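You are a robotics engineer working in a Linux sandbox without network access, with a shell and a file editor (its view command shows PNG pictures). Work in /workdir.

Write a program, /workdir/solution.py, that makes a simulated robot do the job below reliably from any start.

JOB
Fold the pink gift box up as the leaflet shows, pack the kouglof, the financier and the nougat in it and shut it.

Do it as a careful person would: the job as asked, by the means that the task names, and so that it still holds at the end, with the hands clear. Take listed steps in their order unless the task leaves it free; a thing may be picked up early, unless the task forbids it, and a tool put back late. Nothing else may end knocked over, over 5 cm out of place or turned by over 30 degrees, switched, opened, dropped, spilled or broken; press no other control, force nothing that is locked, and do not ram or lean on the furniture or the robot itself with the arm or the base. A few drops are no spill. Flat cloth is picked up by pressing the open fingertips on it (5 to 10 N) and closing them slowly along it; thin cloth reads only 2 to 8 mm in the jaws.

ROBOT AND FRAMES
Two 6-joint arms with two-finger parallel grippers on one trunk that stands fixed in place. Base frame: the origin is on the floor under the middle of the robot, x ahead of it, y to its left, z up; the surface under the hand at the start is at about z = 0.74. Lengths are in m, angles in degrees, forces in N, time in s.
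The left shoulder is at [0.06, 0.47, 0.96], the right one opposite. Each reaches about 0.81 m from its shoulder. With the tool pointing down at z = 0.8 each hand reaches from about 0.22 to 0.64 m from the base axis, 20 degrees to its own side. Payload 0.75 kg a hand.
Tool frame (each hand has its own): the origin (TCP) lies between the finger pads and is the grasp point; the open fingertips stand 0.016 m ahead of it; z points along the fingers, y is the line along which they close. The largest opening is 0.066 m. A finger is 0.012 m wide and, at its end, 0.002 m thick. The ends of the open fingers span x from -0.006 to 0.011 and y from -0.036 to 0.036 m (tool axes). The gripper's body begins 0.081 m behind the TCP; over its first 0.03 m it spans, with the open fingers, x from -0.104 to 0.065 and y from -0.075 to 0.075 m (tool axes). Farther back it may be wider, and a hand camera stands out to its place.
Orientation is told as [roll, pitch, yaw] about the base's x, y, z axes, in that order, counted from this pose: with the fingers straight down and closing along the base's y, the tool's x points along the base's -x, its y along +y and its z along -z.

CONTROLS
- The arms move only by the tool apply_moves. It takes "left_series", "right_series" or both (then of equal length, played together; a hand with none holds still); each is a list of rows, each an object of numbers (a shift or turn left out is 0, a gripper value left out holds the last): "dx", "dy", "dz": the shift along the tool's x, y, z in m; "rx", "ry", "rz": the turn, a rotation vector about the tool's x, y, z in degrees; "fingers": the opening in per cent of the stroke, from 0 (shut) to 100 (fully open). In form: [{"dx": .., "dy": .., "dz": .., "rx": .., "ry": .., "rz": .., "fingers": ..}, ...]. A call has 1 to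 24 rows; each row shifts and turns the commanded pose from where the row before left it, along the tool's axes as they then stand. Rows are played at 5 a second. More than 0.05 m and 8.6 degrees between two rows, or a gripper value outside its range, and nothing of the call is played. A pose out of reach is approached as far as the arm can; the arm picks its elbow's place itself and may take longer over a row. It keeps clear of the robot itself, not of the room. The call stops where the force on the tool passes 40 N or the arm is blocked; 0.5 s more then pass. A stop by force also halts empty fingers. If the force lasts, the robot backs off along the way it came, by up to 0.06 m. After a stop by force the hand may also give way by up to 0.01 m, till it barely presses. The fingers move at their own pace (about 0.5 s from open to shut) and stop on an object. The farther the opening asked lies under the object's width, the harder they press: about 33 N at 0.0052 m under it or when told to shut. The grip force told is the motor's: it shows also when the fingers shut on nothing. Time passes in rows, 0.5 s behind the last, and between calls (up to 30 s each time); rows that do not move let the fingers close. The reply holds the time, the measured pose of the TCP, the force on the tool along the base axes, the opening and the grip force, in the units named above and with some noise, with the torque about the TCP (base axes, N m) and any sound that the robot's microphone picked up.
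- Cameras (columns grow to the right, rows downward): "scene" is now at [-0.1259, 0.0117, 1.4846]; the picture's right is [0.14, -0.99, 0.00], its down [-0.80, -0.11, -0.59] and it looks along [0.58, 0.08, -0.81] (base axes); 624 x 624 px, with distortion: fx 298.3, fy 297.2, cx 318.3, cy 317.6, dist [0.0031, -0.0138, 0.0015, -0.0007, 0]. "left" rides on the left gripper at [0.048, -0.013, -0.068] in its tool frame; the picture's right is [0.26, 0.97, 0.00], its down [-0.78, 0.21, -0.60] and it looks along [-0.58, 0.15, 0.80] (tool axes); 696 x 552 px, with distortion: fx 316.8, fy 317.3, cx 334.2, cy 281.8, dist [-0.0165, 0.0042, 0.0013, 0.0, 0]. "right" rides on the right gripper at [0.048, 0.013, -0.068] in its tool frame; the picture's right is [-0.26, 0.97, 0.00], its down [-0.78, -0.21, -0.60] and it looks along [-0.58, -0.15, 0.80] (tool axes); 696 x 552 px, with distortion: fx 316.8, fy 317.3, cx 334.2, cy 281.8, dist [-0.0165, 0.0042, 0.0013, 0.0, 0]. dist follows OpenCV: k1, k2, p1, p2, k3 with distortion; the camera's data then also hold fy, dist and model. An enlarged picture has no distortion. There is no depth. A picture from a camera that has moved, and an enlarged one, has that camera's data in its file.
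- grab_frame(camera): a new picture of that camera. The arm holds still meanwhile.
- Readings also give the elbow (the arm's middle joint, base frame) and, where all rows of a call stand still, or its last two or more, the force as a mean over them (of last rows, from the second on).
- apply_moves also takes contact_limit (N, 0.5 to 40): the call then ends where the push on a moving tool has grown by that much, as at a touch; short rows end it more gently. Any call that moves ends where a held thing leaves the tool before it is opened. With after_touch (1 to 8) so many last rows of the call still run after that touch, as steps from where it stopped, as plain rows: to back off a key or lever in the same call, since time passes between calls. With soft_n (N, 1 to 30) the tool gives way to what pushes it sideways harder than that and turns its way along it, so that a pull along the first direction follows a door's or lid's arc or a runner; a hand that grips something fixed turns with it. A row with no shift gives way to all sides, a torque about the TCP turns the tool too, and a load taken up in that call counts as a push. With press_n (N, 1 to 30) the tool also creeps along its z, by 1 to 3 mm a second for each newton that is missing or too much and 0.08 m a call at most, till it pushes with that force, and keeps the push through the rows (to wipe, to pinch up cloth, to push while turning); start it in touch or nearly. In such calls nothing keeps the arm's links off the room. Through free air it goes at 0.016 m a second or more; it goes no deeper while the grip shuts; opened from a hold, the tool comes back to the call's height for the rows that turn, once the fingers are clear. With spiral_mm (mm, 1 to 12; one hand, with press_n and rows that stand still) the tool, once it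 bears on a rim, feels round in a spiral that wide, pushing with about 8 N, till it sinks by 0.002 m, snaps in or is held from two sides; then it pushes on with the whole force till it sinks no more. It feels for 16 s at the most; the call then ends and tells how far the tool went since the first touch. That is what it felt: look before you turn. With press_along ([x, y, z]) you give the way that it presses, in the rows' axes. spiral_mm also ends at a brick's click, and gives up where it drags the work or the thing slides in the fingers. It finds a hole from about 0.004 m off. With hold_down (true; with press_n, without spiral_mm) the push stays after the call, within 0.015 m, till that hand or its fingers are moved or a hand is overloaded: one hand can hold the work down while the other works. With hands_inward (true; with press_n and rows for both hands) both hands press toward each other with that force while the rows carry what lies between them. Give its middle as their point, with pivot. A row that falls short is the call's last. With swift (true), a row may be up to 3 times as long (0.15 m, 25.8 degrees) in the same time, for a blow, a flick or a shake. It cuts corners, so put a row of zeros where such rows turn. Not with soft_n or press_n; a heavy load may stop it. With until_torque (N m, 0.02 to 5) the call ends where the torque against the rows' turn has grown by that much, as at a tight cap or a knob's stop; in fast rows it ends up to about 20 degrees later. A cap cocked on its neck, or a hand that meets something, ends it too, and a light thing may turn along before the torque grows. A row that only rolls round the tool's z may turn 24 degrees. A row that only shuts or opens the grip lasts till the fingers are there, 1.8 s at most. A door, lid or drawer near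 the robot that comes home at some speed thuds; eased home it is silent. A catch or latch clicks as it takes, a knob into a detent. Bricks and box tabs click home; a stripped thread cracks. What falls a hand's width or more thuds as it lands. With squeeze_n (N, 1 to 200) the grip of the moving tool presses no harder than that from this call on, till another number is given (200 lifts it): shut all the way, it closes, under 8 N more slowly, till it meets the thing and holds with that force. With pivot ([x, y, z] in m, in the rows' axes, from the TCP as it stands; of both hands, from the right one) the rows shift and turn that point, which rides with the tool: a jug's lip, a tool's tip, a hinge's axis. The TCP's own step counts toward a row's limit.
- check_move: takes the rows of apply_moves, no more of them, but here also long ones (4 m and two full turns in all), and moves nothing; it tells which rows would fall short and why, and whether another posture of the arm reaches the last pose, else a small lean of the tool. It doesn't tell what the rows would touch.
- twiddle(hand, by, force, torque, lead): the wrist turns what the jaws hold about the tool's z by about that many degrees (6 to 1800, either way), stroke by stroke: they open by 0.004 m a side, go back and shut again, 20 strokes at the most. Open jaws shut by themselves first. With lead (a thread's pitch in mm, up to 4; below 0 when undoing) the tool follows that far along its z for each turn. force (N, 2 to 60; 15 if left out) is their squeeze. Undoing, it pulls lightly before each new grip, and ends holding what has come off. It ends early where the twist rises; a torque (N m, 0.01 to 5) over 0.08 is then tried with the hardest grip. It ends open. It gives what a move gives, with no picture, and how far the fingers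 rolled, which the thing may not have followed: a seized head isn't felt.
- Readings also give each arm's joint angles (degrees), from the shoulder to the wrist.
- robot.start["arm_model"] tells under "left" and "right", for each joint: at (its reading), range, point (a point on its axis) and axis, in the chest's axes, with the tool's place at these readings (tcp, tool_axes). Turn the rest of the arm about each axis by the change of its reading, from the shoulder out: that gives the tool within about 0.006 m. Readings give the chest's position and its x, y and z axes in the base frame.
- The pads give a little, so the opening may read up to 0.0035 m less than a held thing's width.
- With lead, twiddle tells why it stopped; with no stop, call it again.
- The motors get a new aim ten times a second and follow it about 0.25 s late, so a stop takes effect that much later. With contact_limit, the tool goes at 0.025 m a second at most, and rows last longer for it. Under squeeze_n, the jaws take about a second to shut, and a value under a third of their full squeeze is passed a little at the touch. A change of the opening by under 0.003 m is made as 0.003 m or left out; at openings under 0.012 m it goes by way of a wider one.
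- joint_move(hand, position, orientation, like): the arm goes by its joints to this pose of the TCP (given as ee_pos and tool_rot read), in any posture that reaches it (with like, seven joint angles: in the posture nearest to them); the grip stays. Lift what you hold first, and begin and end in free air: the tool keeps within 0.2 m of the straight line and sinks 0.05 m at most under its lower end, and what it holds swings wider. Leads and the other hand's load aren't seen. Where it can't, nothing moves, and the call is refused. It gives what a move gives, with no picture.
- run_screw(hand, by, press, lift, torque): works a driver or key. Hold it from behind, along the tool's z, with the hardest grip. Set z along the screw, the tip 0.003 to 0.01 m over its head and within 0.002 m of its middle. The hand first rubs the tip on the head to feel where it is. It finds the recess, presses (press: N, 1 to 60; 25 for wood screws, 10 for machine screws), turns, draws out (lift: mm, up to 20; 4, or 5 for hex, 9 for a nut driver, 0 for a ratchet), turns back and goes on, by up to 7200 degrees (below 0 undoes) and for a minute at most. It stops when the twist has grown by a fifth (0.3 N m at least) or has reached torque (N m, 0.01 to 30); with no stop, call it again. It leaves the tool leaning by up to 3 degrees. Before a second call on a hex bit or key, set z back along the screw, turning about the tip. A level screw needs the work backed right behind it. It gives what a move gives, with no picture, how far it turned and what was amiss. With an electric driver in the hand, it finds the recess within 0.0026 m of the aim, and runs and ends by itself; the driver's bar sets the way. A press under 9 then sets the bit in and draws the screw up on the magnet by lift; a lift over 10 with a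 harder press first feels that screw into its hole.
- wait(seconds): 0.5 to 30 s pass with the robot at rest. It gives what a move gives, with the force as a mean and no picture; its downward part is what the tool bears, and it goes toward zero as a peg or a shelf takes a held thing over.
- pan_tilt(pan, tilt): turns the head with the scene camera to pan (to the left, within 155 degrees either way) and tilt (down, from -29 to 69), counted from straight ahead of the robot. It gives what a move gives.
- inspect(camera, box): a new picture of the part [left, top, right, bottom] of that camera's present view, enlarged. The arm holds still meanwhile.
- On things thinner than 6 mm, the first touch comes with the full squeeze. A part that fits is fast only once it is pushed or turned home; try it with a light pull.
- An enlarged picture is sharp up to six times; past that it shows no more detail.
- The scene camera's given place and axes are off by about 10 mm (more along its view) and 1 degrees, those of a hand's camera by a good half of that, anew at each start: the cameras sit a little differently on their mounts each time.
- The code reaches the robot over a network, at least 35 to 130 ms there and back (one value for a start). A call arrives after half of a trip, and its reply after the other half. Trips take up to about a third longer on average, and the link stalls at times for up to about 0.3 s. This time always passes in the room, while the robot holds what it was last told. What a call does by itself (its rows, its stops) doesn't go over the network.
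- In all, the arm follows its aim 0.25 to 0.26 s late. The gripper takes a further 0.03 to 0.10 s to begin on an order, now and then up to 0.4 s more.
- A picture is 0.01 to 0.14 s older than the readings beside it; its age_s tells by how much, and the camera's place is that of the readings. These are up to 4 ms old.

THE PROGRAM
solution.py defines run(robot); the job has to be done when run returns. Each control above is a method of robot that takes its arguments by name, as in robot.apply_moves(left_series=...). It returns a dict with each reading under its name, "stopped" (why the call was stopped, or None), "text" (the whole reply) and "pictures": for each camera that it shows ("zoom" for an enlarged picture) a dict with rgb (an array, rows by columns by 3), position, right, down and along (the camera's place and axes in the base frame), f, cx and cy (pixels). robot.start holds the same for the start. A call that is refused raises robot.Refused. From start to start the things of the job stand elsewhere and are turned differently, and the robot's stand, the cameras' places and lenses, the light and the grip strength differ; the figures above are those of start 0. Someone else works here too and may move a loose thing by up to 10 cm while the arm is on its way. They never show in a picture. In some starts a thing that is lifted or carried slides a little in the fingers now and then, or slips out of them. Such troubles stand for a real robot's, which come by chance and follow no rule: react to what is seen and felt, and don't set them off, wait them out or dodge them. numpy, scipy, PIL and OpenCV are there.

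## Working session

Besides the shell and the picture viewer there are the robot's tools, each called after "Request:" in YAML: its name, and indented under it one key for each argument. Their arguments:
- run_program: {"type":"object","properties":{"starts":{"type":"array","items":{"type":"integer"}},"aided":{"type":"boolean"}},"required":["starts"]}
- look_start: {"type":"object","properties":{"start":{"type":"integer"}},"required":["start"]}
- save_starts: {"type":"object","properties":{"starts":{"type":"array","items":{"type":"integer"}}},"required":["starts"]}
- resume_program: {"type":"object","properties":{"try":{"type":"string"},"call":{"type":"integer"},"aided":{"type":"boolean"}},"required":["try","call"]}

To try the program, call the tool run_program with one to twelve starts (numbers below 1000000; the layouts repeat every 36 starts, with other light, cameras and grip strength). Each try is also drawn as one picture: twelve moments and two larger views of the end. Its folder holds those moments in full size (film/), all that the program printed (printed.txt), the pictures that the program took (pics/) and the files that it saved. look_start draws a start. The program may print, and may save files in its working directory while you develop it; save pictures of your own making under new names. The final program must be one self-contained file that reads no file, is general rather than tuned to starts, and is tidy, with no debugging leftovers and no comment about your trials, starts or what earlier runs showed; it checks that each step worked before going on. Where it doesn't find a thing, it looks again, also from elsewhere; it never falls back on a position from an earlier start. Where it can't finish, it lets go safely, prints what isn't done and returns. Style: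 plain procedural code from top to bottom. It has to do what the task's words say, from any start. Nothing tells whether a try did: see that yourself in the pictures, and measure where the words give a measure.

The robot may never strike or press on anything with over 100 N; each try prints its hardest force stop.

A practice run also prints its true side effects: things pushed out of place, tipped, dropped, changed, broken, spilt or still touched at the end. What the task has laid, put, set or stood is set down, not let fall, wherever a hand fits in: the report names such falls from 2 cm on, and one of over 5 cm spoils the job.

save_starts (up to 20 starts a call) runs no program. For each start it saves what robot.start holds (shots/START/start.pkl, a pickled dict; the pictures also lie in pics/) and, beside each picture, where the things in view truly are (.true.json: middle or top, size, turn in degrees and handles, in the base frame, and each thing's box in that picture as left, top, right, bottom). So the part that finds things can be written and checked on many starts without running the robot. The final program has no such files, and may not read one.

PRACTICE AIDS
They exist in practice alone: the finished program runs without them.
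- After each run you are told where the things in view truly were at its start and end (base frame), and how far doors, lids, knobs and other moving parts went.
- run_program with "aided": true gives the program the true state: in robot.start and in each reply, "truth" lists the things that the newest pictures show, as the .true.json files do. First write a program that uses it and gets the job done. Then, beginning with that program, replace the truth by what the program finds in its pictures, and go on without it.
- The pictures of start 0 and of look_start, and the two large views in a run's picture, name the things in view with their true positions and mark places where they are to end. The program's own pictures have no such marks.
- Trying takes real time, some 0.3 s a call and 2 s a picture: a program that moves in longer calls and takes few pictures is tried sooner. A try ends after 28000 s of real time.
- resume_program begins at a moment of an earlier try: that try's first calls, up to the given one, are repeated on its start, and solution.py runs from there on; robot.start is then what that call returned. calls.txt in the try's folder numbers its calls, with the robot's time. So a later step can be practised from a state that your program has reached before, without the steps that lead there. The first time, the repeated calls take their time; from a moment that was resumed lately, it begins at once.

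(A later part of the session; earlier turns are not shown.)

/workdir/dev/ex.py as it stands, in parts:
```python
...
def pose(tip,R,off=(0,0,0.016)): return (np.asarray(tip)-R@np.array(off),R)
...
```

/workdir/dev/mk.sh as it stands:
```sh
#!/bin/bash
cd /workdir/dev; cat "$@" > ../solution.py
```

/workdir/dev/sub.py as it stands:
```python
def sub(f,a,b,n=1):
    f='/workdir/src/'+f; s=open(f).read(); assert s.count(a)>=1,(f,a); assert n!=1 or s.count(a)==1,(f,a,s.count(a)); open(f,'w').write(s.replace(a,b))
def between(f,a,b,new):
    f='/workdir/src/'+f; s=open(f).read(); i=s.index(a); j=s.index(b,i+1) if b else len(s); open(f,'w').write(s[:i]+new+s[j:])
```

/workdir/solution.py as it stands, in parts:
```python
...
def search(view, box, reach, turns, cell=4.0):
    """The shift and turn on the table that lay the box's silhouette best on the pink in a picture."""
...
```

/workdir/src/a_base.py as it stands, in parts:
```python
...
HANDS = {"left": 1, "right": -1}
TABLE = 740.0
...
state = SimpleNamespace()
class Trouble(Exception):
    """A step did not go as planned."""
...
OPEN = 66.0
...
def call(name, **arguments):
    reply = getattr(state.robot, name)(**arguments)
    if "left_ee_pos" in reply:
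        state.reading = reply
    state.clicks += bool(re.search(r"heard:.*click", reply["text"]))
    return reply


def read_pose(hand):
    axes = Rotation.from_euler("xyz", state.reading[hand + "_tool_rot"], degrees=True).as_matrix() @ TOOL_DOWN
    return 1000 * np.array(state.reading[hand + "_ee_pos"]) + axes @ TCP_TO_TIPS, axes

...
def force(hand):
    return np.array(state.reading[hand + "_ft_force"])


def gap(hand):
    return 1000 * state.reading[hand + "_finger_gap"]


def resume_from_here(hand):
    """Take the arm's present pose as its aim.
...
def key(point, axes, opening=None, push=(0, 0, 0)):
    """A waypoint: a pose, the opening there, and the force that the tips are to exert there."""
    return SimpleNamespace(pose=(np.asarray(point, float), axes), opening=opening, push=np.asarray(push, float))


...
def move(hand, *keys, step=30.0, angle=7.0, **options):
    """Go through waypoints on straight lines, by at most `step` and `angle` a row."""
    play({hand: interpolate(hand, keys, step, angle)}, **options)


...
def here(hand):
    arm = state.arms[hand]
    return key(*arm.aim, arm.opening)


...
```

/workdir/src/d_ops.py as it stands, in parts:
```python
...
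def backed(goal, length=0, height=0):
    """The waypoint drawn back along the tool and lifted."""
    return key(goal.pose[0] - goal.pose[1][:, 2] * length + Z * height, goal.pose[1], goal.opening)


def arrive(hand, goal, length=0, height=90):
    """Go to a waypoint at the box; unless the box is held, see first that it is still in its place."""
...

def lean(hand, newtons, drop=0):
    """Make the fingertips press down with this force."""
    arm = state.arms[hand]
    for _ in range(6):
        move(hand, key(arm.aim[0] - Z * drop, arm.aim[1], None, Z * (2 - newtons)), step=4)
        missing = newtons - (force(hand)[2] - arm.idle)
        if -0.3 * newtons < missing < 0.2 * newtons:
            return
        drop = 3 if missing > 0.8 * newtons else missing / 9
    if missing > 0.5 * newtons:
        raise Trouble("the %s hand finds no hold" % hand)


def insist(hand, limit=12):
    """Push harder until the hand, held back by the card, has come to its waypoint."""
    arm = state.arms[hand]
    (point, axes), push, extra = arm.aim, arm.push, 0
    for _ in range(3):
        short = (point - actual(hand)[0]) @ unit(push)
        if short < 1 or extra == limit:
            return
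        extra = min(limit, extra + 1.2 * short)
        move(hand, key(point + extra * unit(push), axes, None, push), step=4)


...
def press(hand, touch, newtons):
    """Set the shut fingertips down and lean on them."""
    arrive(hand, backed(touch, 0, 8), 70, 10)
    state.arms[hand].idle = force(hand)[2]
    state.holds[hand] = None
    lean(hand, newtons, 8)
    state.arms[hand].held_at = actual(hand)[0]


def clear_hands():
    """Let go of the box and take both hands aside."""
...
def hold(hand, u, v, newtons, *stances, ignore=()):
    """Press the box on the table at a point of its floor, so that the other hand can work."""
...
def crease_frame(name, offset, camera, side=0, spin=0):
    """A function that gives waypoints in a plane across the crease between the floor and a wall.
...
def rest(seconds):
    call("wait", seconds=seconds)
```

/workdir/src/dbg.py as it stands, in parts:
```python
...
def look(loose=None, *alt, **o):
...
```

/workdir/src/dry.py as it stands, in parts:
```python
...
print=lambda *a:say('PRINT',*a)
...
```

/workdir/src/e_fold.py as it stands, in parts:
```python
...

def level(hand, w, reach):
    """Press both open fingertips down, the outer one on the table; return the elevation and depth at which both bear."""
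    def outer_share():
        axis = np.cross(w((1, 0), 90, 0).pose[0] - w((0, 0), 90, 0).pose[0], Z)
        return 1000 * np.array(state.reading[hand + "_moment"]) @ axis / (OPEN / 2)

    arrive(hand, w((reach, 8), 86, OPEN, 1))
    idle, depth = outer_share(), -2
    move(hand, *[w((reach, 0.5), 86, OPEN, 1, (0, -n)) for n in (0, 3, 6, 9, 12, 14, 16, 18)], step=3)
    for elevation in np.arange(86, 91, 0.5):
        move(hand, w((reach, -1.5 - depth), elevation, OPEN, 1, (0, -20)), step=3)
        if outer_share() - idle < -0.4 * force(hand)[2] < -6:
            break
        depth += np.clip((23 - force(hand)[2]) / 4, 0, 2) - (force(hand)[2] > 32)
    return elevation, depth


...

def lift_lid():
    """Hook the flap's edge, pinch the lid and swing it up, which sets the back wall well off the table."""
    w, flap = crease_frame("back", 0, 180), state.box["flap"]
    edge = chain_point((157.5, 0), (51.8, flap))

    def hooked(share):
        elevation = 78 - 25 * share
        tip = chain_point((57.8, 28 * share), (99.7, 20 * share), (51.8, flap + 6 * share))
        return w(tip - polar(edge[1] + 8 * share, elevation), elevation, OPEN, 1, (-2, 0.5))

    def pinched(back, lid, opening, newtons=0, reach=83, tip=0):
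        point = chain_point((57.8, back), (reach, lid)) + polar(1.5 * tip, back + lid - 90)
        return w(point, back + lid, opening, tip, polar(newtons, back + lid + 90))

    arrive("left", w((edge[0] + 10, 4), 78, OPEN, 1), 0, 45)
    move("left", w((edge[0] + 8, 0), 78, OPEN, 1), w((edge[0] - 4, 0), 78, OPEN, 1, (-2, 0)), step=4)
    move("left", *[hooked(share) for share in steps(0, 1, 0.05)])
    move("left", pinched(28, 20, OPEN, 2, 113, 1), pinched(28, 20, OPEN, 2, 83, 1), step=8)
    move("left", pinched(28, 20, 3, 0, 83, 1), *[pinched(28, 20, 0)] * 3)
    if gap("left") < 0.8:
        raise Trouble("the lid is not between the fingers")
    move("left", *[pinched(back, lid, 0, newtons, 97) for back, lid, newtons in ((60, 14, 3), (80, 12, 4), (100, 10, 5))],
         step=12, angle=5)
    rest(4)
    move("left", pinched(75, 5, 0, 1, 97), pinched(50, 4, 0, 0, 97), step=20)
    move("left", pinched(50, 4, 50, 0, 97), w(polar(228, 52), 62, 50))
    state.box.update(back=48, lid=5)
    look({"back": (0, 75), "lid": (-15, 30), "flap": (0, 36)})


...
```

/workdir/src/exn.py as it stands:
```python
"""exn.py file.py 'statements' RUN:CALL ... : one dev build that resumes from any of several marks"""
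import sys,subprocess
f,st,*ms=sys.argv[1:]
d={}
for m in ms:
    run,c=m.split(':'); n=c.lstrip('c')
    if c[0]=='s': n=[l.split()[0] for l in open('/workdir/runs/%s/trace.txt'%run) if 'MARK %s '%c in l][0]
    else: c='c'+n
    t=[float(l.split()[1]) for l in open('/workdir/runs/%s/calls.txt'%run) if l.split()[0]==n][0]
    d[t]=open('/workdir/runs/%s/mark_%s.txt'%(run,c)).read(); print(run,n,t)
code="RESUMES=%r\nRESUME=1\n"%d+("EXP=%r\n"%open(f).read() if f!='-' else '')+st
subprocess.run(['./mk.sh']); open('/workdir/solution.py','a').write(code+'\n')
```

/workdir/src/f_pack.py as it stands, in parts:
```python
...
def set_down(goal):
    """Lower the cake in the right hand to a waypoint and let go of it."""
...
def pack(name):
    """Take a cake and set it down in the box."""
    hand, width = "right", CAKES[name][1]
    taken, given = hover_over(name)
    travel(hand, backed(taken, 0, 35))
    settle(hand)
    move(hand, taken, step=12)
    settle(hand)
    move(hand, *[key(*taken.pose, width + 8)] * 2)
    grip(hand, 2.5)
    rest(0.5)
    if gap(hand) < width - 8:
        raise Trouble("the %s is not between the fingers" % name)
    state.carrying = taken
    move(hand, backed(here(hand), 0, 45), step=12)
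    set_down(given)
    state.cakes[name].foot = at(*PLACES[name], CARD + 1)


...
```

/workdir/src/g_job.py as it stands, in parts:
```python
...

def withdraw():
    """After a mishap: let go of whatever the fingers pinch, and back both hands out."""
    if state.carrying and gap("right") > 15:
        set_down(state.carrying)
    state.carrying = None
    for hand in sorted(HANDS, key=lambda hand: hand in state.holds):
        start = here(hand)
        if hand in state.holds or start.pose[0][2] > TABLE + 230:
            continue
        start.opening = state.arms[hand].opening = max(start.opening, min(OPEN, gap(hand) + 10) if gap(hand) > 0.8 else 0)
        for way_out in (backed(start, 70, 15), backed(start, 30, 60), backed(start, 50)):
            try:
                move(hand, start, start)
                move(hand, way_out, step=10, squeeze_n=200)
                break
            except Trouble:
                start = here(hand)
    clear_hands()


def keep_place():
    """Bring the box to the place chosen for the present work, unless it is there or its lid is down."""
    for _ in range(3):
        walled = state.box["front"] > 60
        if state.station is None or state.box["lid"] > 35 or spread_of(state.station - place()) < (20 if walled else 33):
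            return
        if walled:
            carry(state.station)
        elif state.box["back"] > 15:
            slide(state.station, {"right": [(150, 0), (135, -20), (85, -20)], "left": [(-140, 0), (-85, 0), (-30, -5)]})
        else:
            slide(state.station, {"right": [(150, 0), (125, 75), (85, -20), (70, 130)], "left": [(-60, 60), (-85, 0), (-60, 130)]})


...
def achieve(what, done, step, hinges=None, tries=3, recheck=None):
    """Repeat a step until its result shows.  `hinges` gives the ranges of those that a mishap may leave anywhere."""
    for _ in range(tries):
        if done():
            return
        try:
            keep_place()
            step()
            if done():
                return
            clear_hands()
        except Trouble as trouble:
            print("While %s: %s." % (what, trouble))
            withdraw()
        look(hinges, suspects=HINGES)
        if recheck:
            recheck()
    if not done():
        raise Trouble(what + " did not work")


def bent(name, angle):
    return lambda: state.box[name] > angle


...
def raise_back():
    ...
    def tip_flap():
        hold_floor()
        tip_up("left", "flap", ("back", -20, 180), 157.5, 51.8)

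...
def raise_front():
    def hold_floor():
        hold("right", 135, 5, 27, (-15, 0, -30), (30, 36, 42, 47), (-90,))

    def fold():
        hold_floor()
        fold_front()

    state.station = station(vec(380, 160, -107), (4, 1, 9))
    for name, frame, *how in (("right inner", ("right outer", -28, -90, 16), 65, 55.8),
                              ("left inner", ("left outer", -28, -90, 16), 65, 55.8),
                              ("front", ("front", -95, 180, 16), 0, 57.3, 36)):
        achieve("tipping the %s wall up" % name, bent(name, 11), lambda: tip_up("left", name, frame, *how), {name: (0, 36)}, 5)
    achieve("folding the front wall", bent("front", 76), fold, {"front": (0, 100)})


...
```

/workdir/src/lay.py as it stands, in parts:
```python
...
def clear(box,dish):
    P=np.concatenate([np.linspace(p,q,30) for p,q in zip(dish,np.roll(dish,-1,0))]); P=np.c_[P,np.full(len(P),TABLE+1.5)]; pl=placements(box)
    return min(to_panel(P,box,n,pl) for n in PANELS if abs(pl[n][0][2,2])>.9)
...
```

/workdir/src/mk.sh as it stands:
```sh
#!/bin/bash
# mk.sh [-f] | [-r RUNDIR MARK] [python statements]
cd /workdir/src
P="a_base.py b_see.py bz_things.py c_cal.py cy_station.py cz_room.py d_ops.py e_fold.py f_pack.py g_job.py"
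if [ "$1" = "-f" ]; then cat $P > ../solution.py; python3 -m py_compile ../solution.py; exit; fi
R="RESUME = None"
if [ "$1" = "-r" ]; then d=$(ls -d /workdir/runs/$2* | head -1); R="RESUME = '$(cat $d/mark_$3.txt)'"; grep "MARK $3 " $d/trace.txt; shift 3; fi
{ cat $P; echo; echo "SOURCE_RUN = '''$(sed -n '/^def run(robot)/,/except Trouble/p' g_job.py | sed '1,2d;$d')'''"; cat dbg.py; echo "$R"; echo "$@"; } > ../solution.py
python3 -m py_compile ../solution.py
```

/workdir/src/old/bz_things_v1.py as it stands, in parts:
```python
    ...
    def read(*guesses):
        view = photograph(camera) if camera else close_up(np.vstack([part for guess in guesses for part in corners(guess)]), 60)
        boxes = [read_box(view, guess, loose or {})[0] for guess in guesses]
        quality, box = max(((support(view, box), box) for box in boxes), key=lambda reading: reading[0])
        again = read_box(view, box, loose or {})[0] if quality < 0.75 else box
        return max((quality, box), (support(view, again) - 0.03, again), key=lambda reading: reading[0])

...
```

Request:
resume_program:
  try: "089_start7"
  call: 133
  aided: true

```text
start 7: the program ran to its end; ended at 237 s after 25 calls; force stops 0; side effects: wj parcel is still touched; wj parcel lid is still touched; picture: runs/096_start7/film.png
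truly, at the start (base frame, m): pink gift box middle [0.244, 0.147, 0.741], turned -112.0 degrees; kouglof middle [0.436, -0.186, 0.755], turned 107.0 degrees; pink gift box inside top [0.248, 0.145, 0.743], turned -112.0 degrees; financier middle [0.36, -0.209, 0.753], turned 107.0 degrees; nougat middle [0.283, -0.232, 0.754], turned 107.0 degrees; gold cake dish middle [0.36, -0.209, 0.744], turned 107.0 degrees; twine spool middle [0.435, -0.44, 0.757], turned 180.0 degrees; pink gift box back wall middle [0.319, 0.116, 0.741], turned to -0.0 degrees (shut 90.0, open 0.0); twine spool middle [0.315, -0.44, 0.757], turned 180.0 degrees; pink gift box lid middle [0.392, 0.087, 0.741], turned to -0.0 degrees (shut 90.0, open 0.0); pink gift box left back ear middle [0.365, 0.235, 0.741], turned to 0.0 degrees (shut 90.0, open 0.0); pink gift box left lid wing middle [0.437, 0.196, 0.741], turned to 0.0 degrees (shut 90.0, open 0.0); pink gift box right back ear middle [0.27, -0.001, 0.741], turned to 0.0 degrees (shut 90.0, open 0.0); pink gift box tuck flap middle [0.462, 0.059, 0.741], turned to -0.0 degrees (shut 90.0, open 0.0); pink gift box right lid wing middle [0.348, -0.023, 0.741], turned to 0.0 degrees (shut 90.0, open 0.0); pink gift box left outer wall middle [0.296, 0.274, 0.741], turned to -0.0 degrees (shut 90.0, open 0.0)
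truly, at the end (base frame, m): pink gift box middle [0.282, 0.195, 0.741], turned -67.0 degrees; pink gift box inside top [0.285, 0.197, 0.743], turned -67.0 degrees; financier middle [0.36, -0.209, 0.753], turned 107.0 degrees; nougat middle [0.283, -0.232, 0.754], turned 107.0 degrees; pink gift box tuck flap middle [0.497, 0.289, 0.744], turned to 4.6 degrees (shut 90.0, open 0.0); pink gift box right outer wall middle [0.336, 0.069, 0.742], turned to 0.0 degrees (shut 90.0, open 0.0); pink gift box right front ear middle [0.26, 0.047, 0.742], turned to 0.0 degrees (shut 90.0, open 0.0); pink gift box lid middle [0.428, 0.259, 0.741], turned to -0.0 degrees (shut 90.0, open 0.0); pink gift box right wall top middle [0.349, 0.039, 0.742], turned to 0.4 degrees (shut 90.0, open 0.0); pink gift box right back ear middle [0.405, 0.11, 0.742], turned to 0.1 degrees (shut 90.0, open 0.0); pink gift box right inner wall middle [0.362, 0.011, 0.742], turned to -0.0 degrees (shut 90.0, open 0.0); pink gift box front wall middle [0.208, 0.163, 0.742], turned to 0.1 degrees (shut 90.0, open 0.0); pink gift box left lid wing middle [0.381, 0.367, 0.742], turned to 0.1 degrees (shut 90.0, open 0.0); pink gift box back wall middle [0.356, 0.227, 0.741], turned to -0.0 degrees (shut 90.0, open 0.0); pink gift box right lid wing middle [0.475, 0.15, 0.742], turned to 0.1 degrees (shut 90.0, open 0.0); pink gift box left back ear middle [0.304, 0.344, 0.742], turned to 0.1 degrees (shut 90.0, open 0.0)
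truly, parts that move: pink gift box back wall turns from 90 (shut) to 0 (open) degrees: -0 at the start, -0 to -0 on the way, -0 at the end; pink gift box lid turns from 90 (shut) to 0 (open) degrees: -0 at the start, -0 to -0 on the way, -0 at the end; pink gift box left back ear turns from 90 (shut) to 0 (open) degrees: 0 at the start, 0 to 0.1 on the way, 0.1 at the end; pink gift box left lid wing turns from 90 (shut) to 0 (open) degrees: 0 at the start, 0 to 0.1 on the way, 0.1 at the end; pink gift box right back ear turns from 90 (shut) to 0 (open) degrees: 0 at the start, 0 to 0.1 on the way, 0.1 at the end; pink gift box tuck flap turns from 90 (shut) to 0 (open) degrees: -0 at the start, -0 to 16.2 on the way, 4.6 at the end; pink gift box right lid wing turns from 90 (shut) to 0 (open) degrees: 0 at the start, 0 to 0.1 on the way, 0.1 at the end; pink gift box left outer wall turns from 90 (shut) to 0 (open) degrees: -0 at the start, -0 to -0 on the way, 0 at the end
hook 196 sl -3.9 g 66.0/1 flap -0.0 in 141.5 5.6 out 207.4 1.1 over 1.9 F 4 17 m 16
lev 196 sl -2.2 g 66.0/0 flap 0.2 in 141.6 3.5 out 207.6 1.0 over 2.2 F 6 22 m -24
sq 196 sl -2.3 g 65.6/18 flap 0.0 in 141.6 3.5 out 207.2 0.9 over 2.1 F 1 21 m -12
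94 196 sl 3.9 g 58.4/18 flap 7.4 in 148.1 4.0 out 206.3 8.0 over 1.7 F 12 15 m -11
98 196 sl 8.0 g 58.2/17 flap 12.1 in 147.9 4.0 out 205.6 12.2 over 1.7 F 9 19 m -19
r 196 sl 8.1 g 58.1/16 flap 12.3 in 148.0 4.1 out 205.5 12.3 over 1.7 F 10 20 m -18
102 196 sl 11.7 g 57.8/16 flap 16.2 in 148.0 4.0 out 204.6 15.7 over 1.7 F 7 22 m -22
106 195 sl 16.0 g 45.4/0 flap 4.6 in 154.9 4.2 out 198.6 16.7 over -9.6 F 8 16 m 2
```

```bash
cd /workdir/src; cat /tmp/sub.py; python3 - <<'EOF'
exec(open('/tmp/sub.py').read())
between('e_fold.py','def level(','def lift_lid(','''def level(hand, w, edge, reach, shove):
    """Press both open fingertips down, the outer one on the table; return the elevation and depth at which both bear."""
    def outer_share():
        axis = np.cross(w((1, 0), 90, 0).pose[0] - w((0, 0), 90, 0).pose[0], Z)
        return 1000 * np.array(state.reading[hand + "_moment"]) @ axis / (OPEN / 2)

    arrive(hand, w((edge + 5, 8), 86, OPEN, 1))
    idle, depth = outer_share(), -2
    move(hand, w((edge + 5, 0.5), 86, OPEN, 1), w((edge + 5, 0.5), 86, OPEN, 1, (0, -2)),
         *[w((reach, 0.5), 86, OPEN, 1, (-shove, -n)) for n in (3, 6, 9, 12, 14, 16, 18)], step=3)
    for elevation in np.arange(86, 91, 0.5):
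        move(hand, w((reach, -1.5 - depth), elevation, OPEN, 1, (-shove, -20)), step=3)
        if outer_share() - idle < -0.4 * force(hand)[2] < -6:
            break
        depth += np.clip((23 - force(hand)[2]) / 4, 0, 2) - (force(hand)[2] > 32)
    return elevation, depth


def tip_up(hand, name, frame, edge, top=130):
    """Pinch a flat panel between its edge and the card behind its crease, and tip it so that its edge stays off the table.

    If the other hand holds the box, the outer finger is first drawn against the edge, which gives it a deeper bite.
    """
    w = crease_frame(*frame)
    reach, shove = (edge - 2, 4) if state.holds else (edge + 5, 0)
    heel, span = reach - OPEN, edge - reach + OPEN
    elevation, depth = level(hand, w, edge, reach, shove)
    move(hand, *[w((heel, 1.5 - depth), elevation, 49, -1, (-shove, -21), span)] * 4, step=2, squeeze_n=18)
    for elevation in np.arange(94, top + 1, 4):
        move(hand, w((heel, 2 - depth), elevation, 47, -1, (-shove, -21 - shove / 2), span - 2), angle=3)
        if gap(hand) < 48.5:
            break
        if elevation in (98, top):
            rest(4)
        depth += np.clip((24 - force(hand)[2]) / 8, -1, 1)
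    held = gap(hand)
    move(hand, w((heel, 2), elevation, held, -1), w((heel, 9), elevation, OPEN, -1, width=held), squeeze_n=200)
    move(hand, w((heel, 30), elevation, OPEN, -1), w((heel, 50), 90, OPEN, -1))
    state.box[name] = 20
    look({name: (0, 36)})


''')
sub('g_job.py','("back", -20, 180), 157.5, 51.8)','("back", -20, 180), 209.3)')
sub('g_job.py','''(("right inner", ("right outer", -28, -90, 16), 65, 55.8),
                              ("left inner", ("left outer", -28, -90, 16), 65, 55.8),
                              ("front", ("front", -95, 180, 16), 0, 57.3, 36)):''','''(("right inner", ("right outer", -28, -90, 16), 120.8),
                              ("left inner", ("left outer", -28, -90, 16), 120.8),
                              ("front", ("front", -95, 180, 16), 57.3, 126)):''')
between('d_ops.py','def lean(','def insist(','''def lean(hand, newtons):
    """Make the fingertips press down with this force; it is built up from below, since easing off misleads the reading."""
    arm, drop, push = state.arms[hand], 0, 0.6 * newtons
    for _ in range(8):
        move(hand, key(arm.aim[0] - Z * drop, arm.aim[1], None, -Z * push), step=4)
        missing = newtons - (force(hand)[2] - arm.idle)
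        if missing < 0.1 * newtons:
            return
        more = np.clip(newtons - 2 - push, 0, 0.6 * missing)
        drop, push = 2.5 if missing > 0.85 * newtons else (0.6 * missing - more) / 6, push + more
    if missing > 0.5 * newtons:
        raise Trouble("the %s hand finds no hold" % hand)


''')
sub('d_ops.py','''    lean(hand, newtons, 8)
''','''    move(hand, touch, step=4)
    lean(hand, newtons)
''')
EOF
grep -n "lean(" *.py | grep -v "^dbg"; grep -n "carrying" *.py
```

```text
def sub(f,a,b,n=1):
    f='/workdir/src/'+f; s=open(f).read(); assert s.count(a)>=1,(f,a); assert n!=1 or s.count(a)==1,(f,a,s.count(a)); open(f,'w').write(s.replace(a,b))
def between(f,a,b,new):
    f='/workdir/src/'+f; s=open(f).read(); i=s.index(a); j=s.index(b,i+1) if b else len(s); open(f,'w').write(s[:i]+new+s[j:])
d_ops.py:31:def lean(hand, newtons):
d_ops.py:68:    lean(hand, newtons)
dry.py:21:def lean(h,n,drop=0): move(h,key(state.arms[h].aim[0]-Z*drop,state.arms[h].aim[1],None,Z*(2-n)))
a_base.py:275:        if state.carrying or not row:
c_cal.py:110:    state.carrying, state.holds, state.clicks, state.station, state.locked = None, {}, 0, None, set()
cz_room.py:48:    if not state.carrying:
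dry.py:33:def begin(r): state.arms={h:SimpleNamespace(offset=np.zeros(6),aim=park_key(h).pose,opening=OPEN,push=np.zeros(3),idle=0,held_at=0) for h in HANDS}; state.holds={}; state.carrying=False; state.reading={}; state.clicks=0; state.station=None; state.locked=set()
f_pack.py:3:# ---------------------------------------------------------------- carrying, packing and shutting
f_pack.py:117:    state.carrying, state.arms["right"].opening = None, goal.opening
f_pack.py:135:    state.carrying = taken
g_job.py:7:    if state.carrying and gap("right") > 15:
g_job.py:8:        set_down(state.carrying)
g_job.py:9:    state.carrying = None
smap.py:10:D.dry=True; state.carrying=False
```

```bash
cd /workdir/src; python3 - <<'EOF'
exec(open('/tmp/sub.py').read())
sub('d_ops.py','(0.6 * missing - more) / 6','(0.6 * missing - more) / 4.5')
sub('a_base.py','''    state.clicks += bool(re.search(r"heard:.*click", reply["text"]))
    return reply
''','''    state.clicks += bool(re.search(r"heard:.*click", reply["text"]))
    if state.carrying and (gap("right") < state.carrying.width - 8 or "held thing left" in (reply.get("stopped") or "")):
        state.carrying = None
        resume_from_here("right")
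        raise Trouble("the cake has slipped out of the fingers")
    return reply
''')
sub('a_base.py','if state.carrying or not row:','if not row:')
sub('f_pack.py','''    if gap(hand) < width - 8:
        raise Trouble("the %s is not between the fingers" % name)
    state.carrying = taken
''','''    if gap(hand) < 14:
        raise Trouble("the %s is not between the fingers" % name)
    state.carrying = SimpleNamespace(width=gap(hand), origin=taken)
    given.opening = min(OPEN, max(given.opening, gap(hand) + 7))
''')
between('g_job.py','def withdraw(','def keep_place(','''def back_out(hand):
    """Let go of whatever the fingers pinch, and draw the hand back by the first way that is free."""
    start = here(hand)
    start.opening = state.arms[hand].opening = max(start.opening, min(OPEN, gap(hand) + 10) if gap(hand) > 0.8 else 0)
    for length, height in ((70, 15), (30, 60), (50, 0)):
        with contextlib.suppress(Trouble):
            move(hand, *[here(hand)] * 2)
            return move(hand, backed(here(hand), length, height), step=10, squeeze_n=200)


def withdraw():
    """After a mishap: put back a cake that is still held, and take both hands out of the way."""
    with contextlib.suppress(Trouble):
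        if state.carrying:
            set_down(state.carrying.origin)
    state.carrying = None
    for _ in range(3):
        for hand in HANDS:
            if hand not in state.holds and state.arms[hand].aim[0][2] < TABLE + 230:
                back_out(hand)
        with contextlib.suppress(Trouble):
            return clear_hands()
        state.holds.clear()


''')
sub('g_job.py','''        except Trouble as trouble:
            print("While''','''        except (Trouble, state.robot.Refused) as trouble:
            print("While''')
sub('g_job.py','''    except Trouble as trouble:
        print("The job''','''    except (Trouble, robot.Refused) as trouble:
        print("The job''')
sub('dry.py','def lean(h,n,drop=0): move(h,key(state.arms[h].aim[0]-Z*drop,','def lean(h,n,drop=0): move(h,key(state.arms[h].aim[0]-Z*drop,')
EOF
sed -i "s|/except Trouble/p' g_job.py|/except (Trouble/p' g_job.py|" mk.sh; cat c_cal.py; cat > /tmp/e1.py <<'EOF'
def step():
    hold("right", 85, -20, 25, (-15, 0, -30), (46, 40), (-90,))
    tip_up("left", "flap", ("back", -20, 180), 209.3)
achieve("tipping the flap up", bent("flap", 11), step, {"flap": (0, 36)}, 5)
EOF
python3 exn.py /tmp/e1.py "QUIET=1200" 089_start7:133 089_start19:88 089_start16:102 089_start9:150 >/dev/null; grep -n "^SOURCE_RUN" -A3 ../solution.py
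```

```text
# ---------------------------------------------------------------- calibration

MOUNT_SPREAD = {"scene": vec(1, 1, 1, 8, 8, 12), "left": vec(0.6, 0.6, 0.6, 4, 4, 6), "right": vec(0.6, 0.6, 0.6, 4, 4, 6)}
OFFSET_SPREAD = vec(1.5, 1.5, 1.5, 3, 3, 3)


def park_key(hand):
    return key((270, 430 * HANDS[hand], 985), TOOL_DOWN, OPEN)


def find_blank():
    """Look for the flat blank on the whole table."""
    for _ in range(3):
        state.overview = photograph("scene")
        box, quality = search(state.overview, flat_box(360, 160, -90), 260, range(-180, 180, 4))
        if quality > 0.3:
            return box
    raise Trouble("the flat box is not in sight")


def survey_poses(hand, count):
    """Poses, as unlike as may be, from which a hand's camera looks down on the blank."""
    far = max(540, max(c[:, 0].max() for c in corners(state.box)) - 20)
    found = []
    for (u, v), height, azimuth, tilt, spin in itertools.product(
            ((-130, 50), (0, 110), (130, 50), (-150, -30), (150, -30)), (95, 165), range(0, 360, 45), (12, 30, 46), range(0, 360, 45)):
        axes = tool_axes(direction(azimuth, tilt), direction(spin, 90))
        look = axes @ unit((-0.3, 0, 0.95))
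        if look[2] > -0.78:
            continue
        pose = at(u, v, 0) + look * height / look[2], axes
        wrist = pose[0] - axes @ WRIST_TO_TIPS
        q = inverse(hand, pose)
        if (reachable(hand, pose, 14) and abs(q[3]) < 95 and q[4] > 25 and pose[0][0] > 235
                and max(wrist[0], pose[0][0] + 60) + 50 < far and np.linalg.norm(wrist - shoulder(hand)) > 260):
            found.append(q)
    if len(found) < 3 * count:
        raise Trouble("the %s hand cannot look at the blank" % hand)
    found = np.array(found)
    scaled = found / (25, 35, 60, 35, 35, 90)
    picked = [np.argmin(np.abs(scaled - np.median(scaled, axis=0)).sum(1))]
    while len(picked) < count:
        picked.append(np.argmax(np.linalg.norm(scaled[:, None] - scaled[picked], axis=2).min(1)))
    return [forward(hand, q) for q in sorted(found[picked], key=lambda q: q[5] + q[3] / 2)]


def adjust(shots):
    """Fit the joints' offsets, the cameras' mounts and the blank's place to all edges seen so far."""
    cameras, boxes = list(state.mounts), list({id(box): box for _, box, _ in shots}.values())
    spread = np.r_[np.concatenate([MOUNT_SPREAD[c] for c in cameras]), OFFSET_SPREAD, OFFSET_SPREAD,
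                   np.tile((30, 30, 4), len(boxes))]
    starts = [vec(box["x"], box["y"], box["yaw"]) for box in boxes]

    def apply(x):
        state.mounts = dict(zip(cameras, x[:18].reshape(3, 6)))
        for hand, offset in zip(HANDS, x[18:30].reshape(2, 6)):
            state.arms[hand].offset = offset
        for box, start, change in zip(boxes, starts, x[30:].reshape(-1, 3)):
            box["x"], box["y"], box["yaw"] = start + change
        for view, _, _ in shots:
            view.pose = camera_pose(view)

    def errors(x):
        apply(x)
        return np.concatenate([edge_errors(*shot) for shot in shots])

    x = np.zeros(len(spread))
    for noise in (12, 4, 2):
        x = robust_fit(errors, spread, noise, x, 15)
    apply(x)


def survey_shot(view, box):
    """Match one picture with the flat blank, though its camera's place is known only roughly."""
    told = view.pose
    seen, _ = search(view, box, 70, range(-12, 13, 2))
    back = turn(Z, box["yaw"] - seen["yaw"])
    view.pose = back @ (told[0] - (seen["x"], seen["y"], 0)) + (box["x"], box["y"], 0), back @ told[1]
    edges = fit_camera(view, box, (24, 14, 8, 4, 3))
    view.pose = told
    return edges and (view, box, edges)


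def calibrate(hand):
    """Learn where the hand really is from how its camera sees the flat blank."""
    for _ in range(3):
        box = state.box = find_blank()
        shots = [survey_shot(close_up(np.vstack(corners(box))), box)]
        for pose in survey_poses(hand, 8):
            play({hand: swing(hand, key(*pose, OPEN)) + [key(*pose, OPEN)]})
            shots.append(survey_shot(photograph(hand), box))
        play({hand: swing(hand, park_key(hand))})
        shots = [shot for shot in shots if shot]
        if len(shots) > 4 and spread_of(place(find_blank()) - place(box)) < 17:
            break
    else:
        raise Trouble("the %s hand's camera does not make out the flat box" % hand)
    state.shots += shots
    adjust(state.shots)
    state.box, state.overview.pose = dict(box), camera_pose(state.overview)
    for name in HANDS:
        resume_from_here(name)
        anchor(name)


def begin(robot):
    state.robot, state.reading, state.shots = robot, robot.start, []
    state.carrying, state.holds, state.clicks, state.station, state.locked = None, {}, 0, None, set()
    state.arms = {hand: SimpleNamespace(offset=np.zeros(6), opening=OPEN, idle=0, held_at=0) for hand in HANDS}
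    for hand in HANDS:
        resume_from_here(hand)
    state.mounts = {camera: np.zeros(6) for camera in MOUNT_SPREAD}
    play({hand: swing(hand, park_key(hand)) for hand in HANDS})
    call("pan_tilt", pan=10, tilt=53)
2144:SOURCE_RUN = '''        begin(robot)
2145-        get_ready()
2146-        raise_back()
2147-        raise_front()
```

Request:
resume_program:
  try: "089_start7"
  call: 133
  aided: true

```text
start 7: the program ran to its end; ended at 299 s after 69 calls; force stops 0; side effects: wj parcel is still touched; picture: runs/097_start7/film.png
truly, at the start (base frame, m): pink gift box middle [0.244, 0.147, 0.741], turned -112.0 degrees; kouglof middle [0.436, -0.186, 0.755], turned 107.0 degrees; pink gift box inside top [0.248, 0.145, 0.743], turned -112.0 degrees; financier middle [0.36, -0.209, 0.753], turned 107.0 degrees; nougat middle [0.283, -0.232, 0.754], turned 107.0 degrees; gold cake dish middle [0.36, -0.209, 0.744], turned 107.0 degrees; twine spool middle [0.435, -0.44, 0.757], turned 180.0 degrees; pink gift box back wall middle [0.319, 0.116, 0.741], turned to -0.0 degrees (shut 90.0, open 0.0); twine spool middle [0.315, -0.44, 0.757], turned 180.0 degrees; pink gift box lid middle [0.392, 0.087, 0.741], turned to -0.0 degrees (shut 90.0, open 0.0); pink gift box left back ear middle [0.365, 0.235, 0.741], turned to 0.0 degrees (shut 90.0, open 0.0); pink gift box left lid wing middle [0.437, 0.196, 0.741], turned to 0.0 degrees (shut 90.0, open 0.0); pink gift box right back ear middle [0.27, -0.001, 0.741], turned to 0.0 degrees (shut 90.0, open 0.0); pink gift box tuck flap middle [0.462, 0.059, 0.741], turned to -0.0 degrees (shut 90.0, open 0.0); pink gift box right lid wing middle [0.348, -0.023, 0.741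], turned to 0.0 degrees (shut 90.0, open 0.0); pink gift box left outer wall middle [0.296, 0.274, 0.741], turned to -0.0 degrees (shut 90.0, open 0.0)
truly, at the end (base frame, m): pink gift box middle [0.279, 0.193, 0.741], turned -66.0 degrees; pink gift box inside top [0.283, 0.194, 0.743], turned -66.0 degrees; financier middle [0.36, -0.209, 0.753], turned 107.0 degrees; nougat middle [0.283, -0.232, 0.754], turned 107.0 degrees; pink gift box right outer wall middle [0.335, 0.067, 0.742], turned to 0.0 degrees (shut 90.0, open 0.0); pink gift box tuck flap middle [0.491, 0.287, 0.752], turned to 25.2 degrees (shut 90.0, open 0.0); pink gift box right front ear middle [0.259, 0.044, 0.742], turned to 0.0 degrees (shut 90.0, open 0.0); pink gift box right wall top middle [0.348, 0.037, 0.742], turned to 0.4 degrees (shut 90.0, open 0.0); pink gift box lid middle [0.425, 0.257, 0.742], turned to -0.0 degrees (shut 90.0, open 0.0); pink gift box right back ear middle [0.403, 0.108, 0.742], turned to 0.1 degrees (shut 90.0, open 0.0); pink gift box right inner wall middle [0.361, 0.009, 0.742], turned to -0.0 degrees (shut 90.0, open 0.0); pink gift box front wall middle [0.206, 0.16, 0.742], turned to 0.1 degrees (shut 90.0, open 0.0); pink gift box back wall middle [0.353, 0.225, 0.742], turned to 0.0 degrees (shut 90.0, open 0.0); pink gift box left lid wing middle [0.377, 0.365, 0.742], turned to 0.1 degrees (shut 90.0, open 0.0); pink gift box right lid wing middle [0.473, 0.149, 0.742], turned to 0.1 degrees (shut 90.0, open 0.0); pink gift box left back ear middle [0.3, 0.341, 0.742], turned to 0.1 degrees (shut 90.0, open 0.0)
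truly, parts that move: pink gift box back wall turns from 90 (shut) to 0 (open) degrees: -0 at the start, -0 to -0 on the way, 0 at the end; pink gift box lid turns from 90 (shut) to 0 (open) degrees: -0 at the start, -0 to -0 on the way, -0 at the end; pink gift box left back ear turns from 90 (shut) to 0 (open) degrees: 0 at the start, 0 to 0.1 on the way, 0.1 at the end; pink gift box left lid wing turns from 90 (shut) to 0 (open) degrees: 0 at the start, 0 to 0.1 on the way, 0.1 at the end; pink gift box right back ear turns from 90 (shut) to 0 (open) degrees: 0 at the start, 0 to 0.1 on the way, 0.1 at the end; pink gift box tuck flap turns from 90 (shut) to 0 (open) degrees: -0 at the start, -0 to 48.9 on the way, 25.2 at the end; pink gift box right lid wing turns from 90 (shut) to 0 (open) degrees: 0 at the start, 0 to 0.1 on the way, 0.1 at the end; pink gift box left outer wall turns from 90 (shut) to 0 (open) degrees: -0 at the start, -0 to -0 on the way, 0 at the end
tip_up left flap
    peak  l[-21 226 9 e -1 1 6 F 3 11 19 g65] r[87 -23 2 e 2 -3 -2 F -1 2 23 g0]
    look (282 195 -67) flap 6 | q 0.93 
    look (282 195 -67)  | q 0.96 
    pressed r[87 -21 2 e 2 -2 0 F 3 -1 22 g0]
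tip_up left flap
    peak (280 193 -66) flap 18 l[-22 232 8 e -2 6 3 F 4 11 14 g52] r[85 -20 2 e 1 -2 0 F 4 -3 25 g0]
    peak (280 193 -66) flap 49 l[-22 226 20 e -2 8 3 F 3 12 25 g49] r[85 -20 2 e 1 -2 0 F 4 -3 25 g0]
    look (279 193 -66) flap 25 | q 0.95
```

```bash
cd /workdir/src; ./mk.sh "D.trace=set()"
```

```text
(no output)
```

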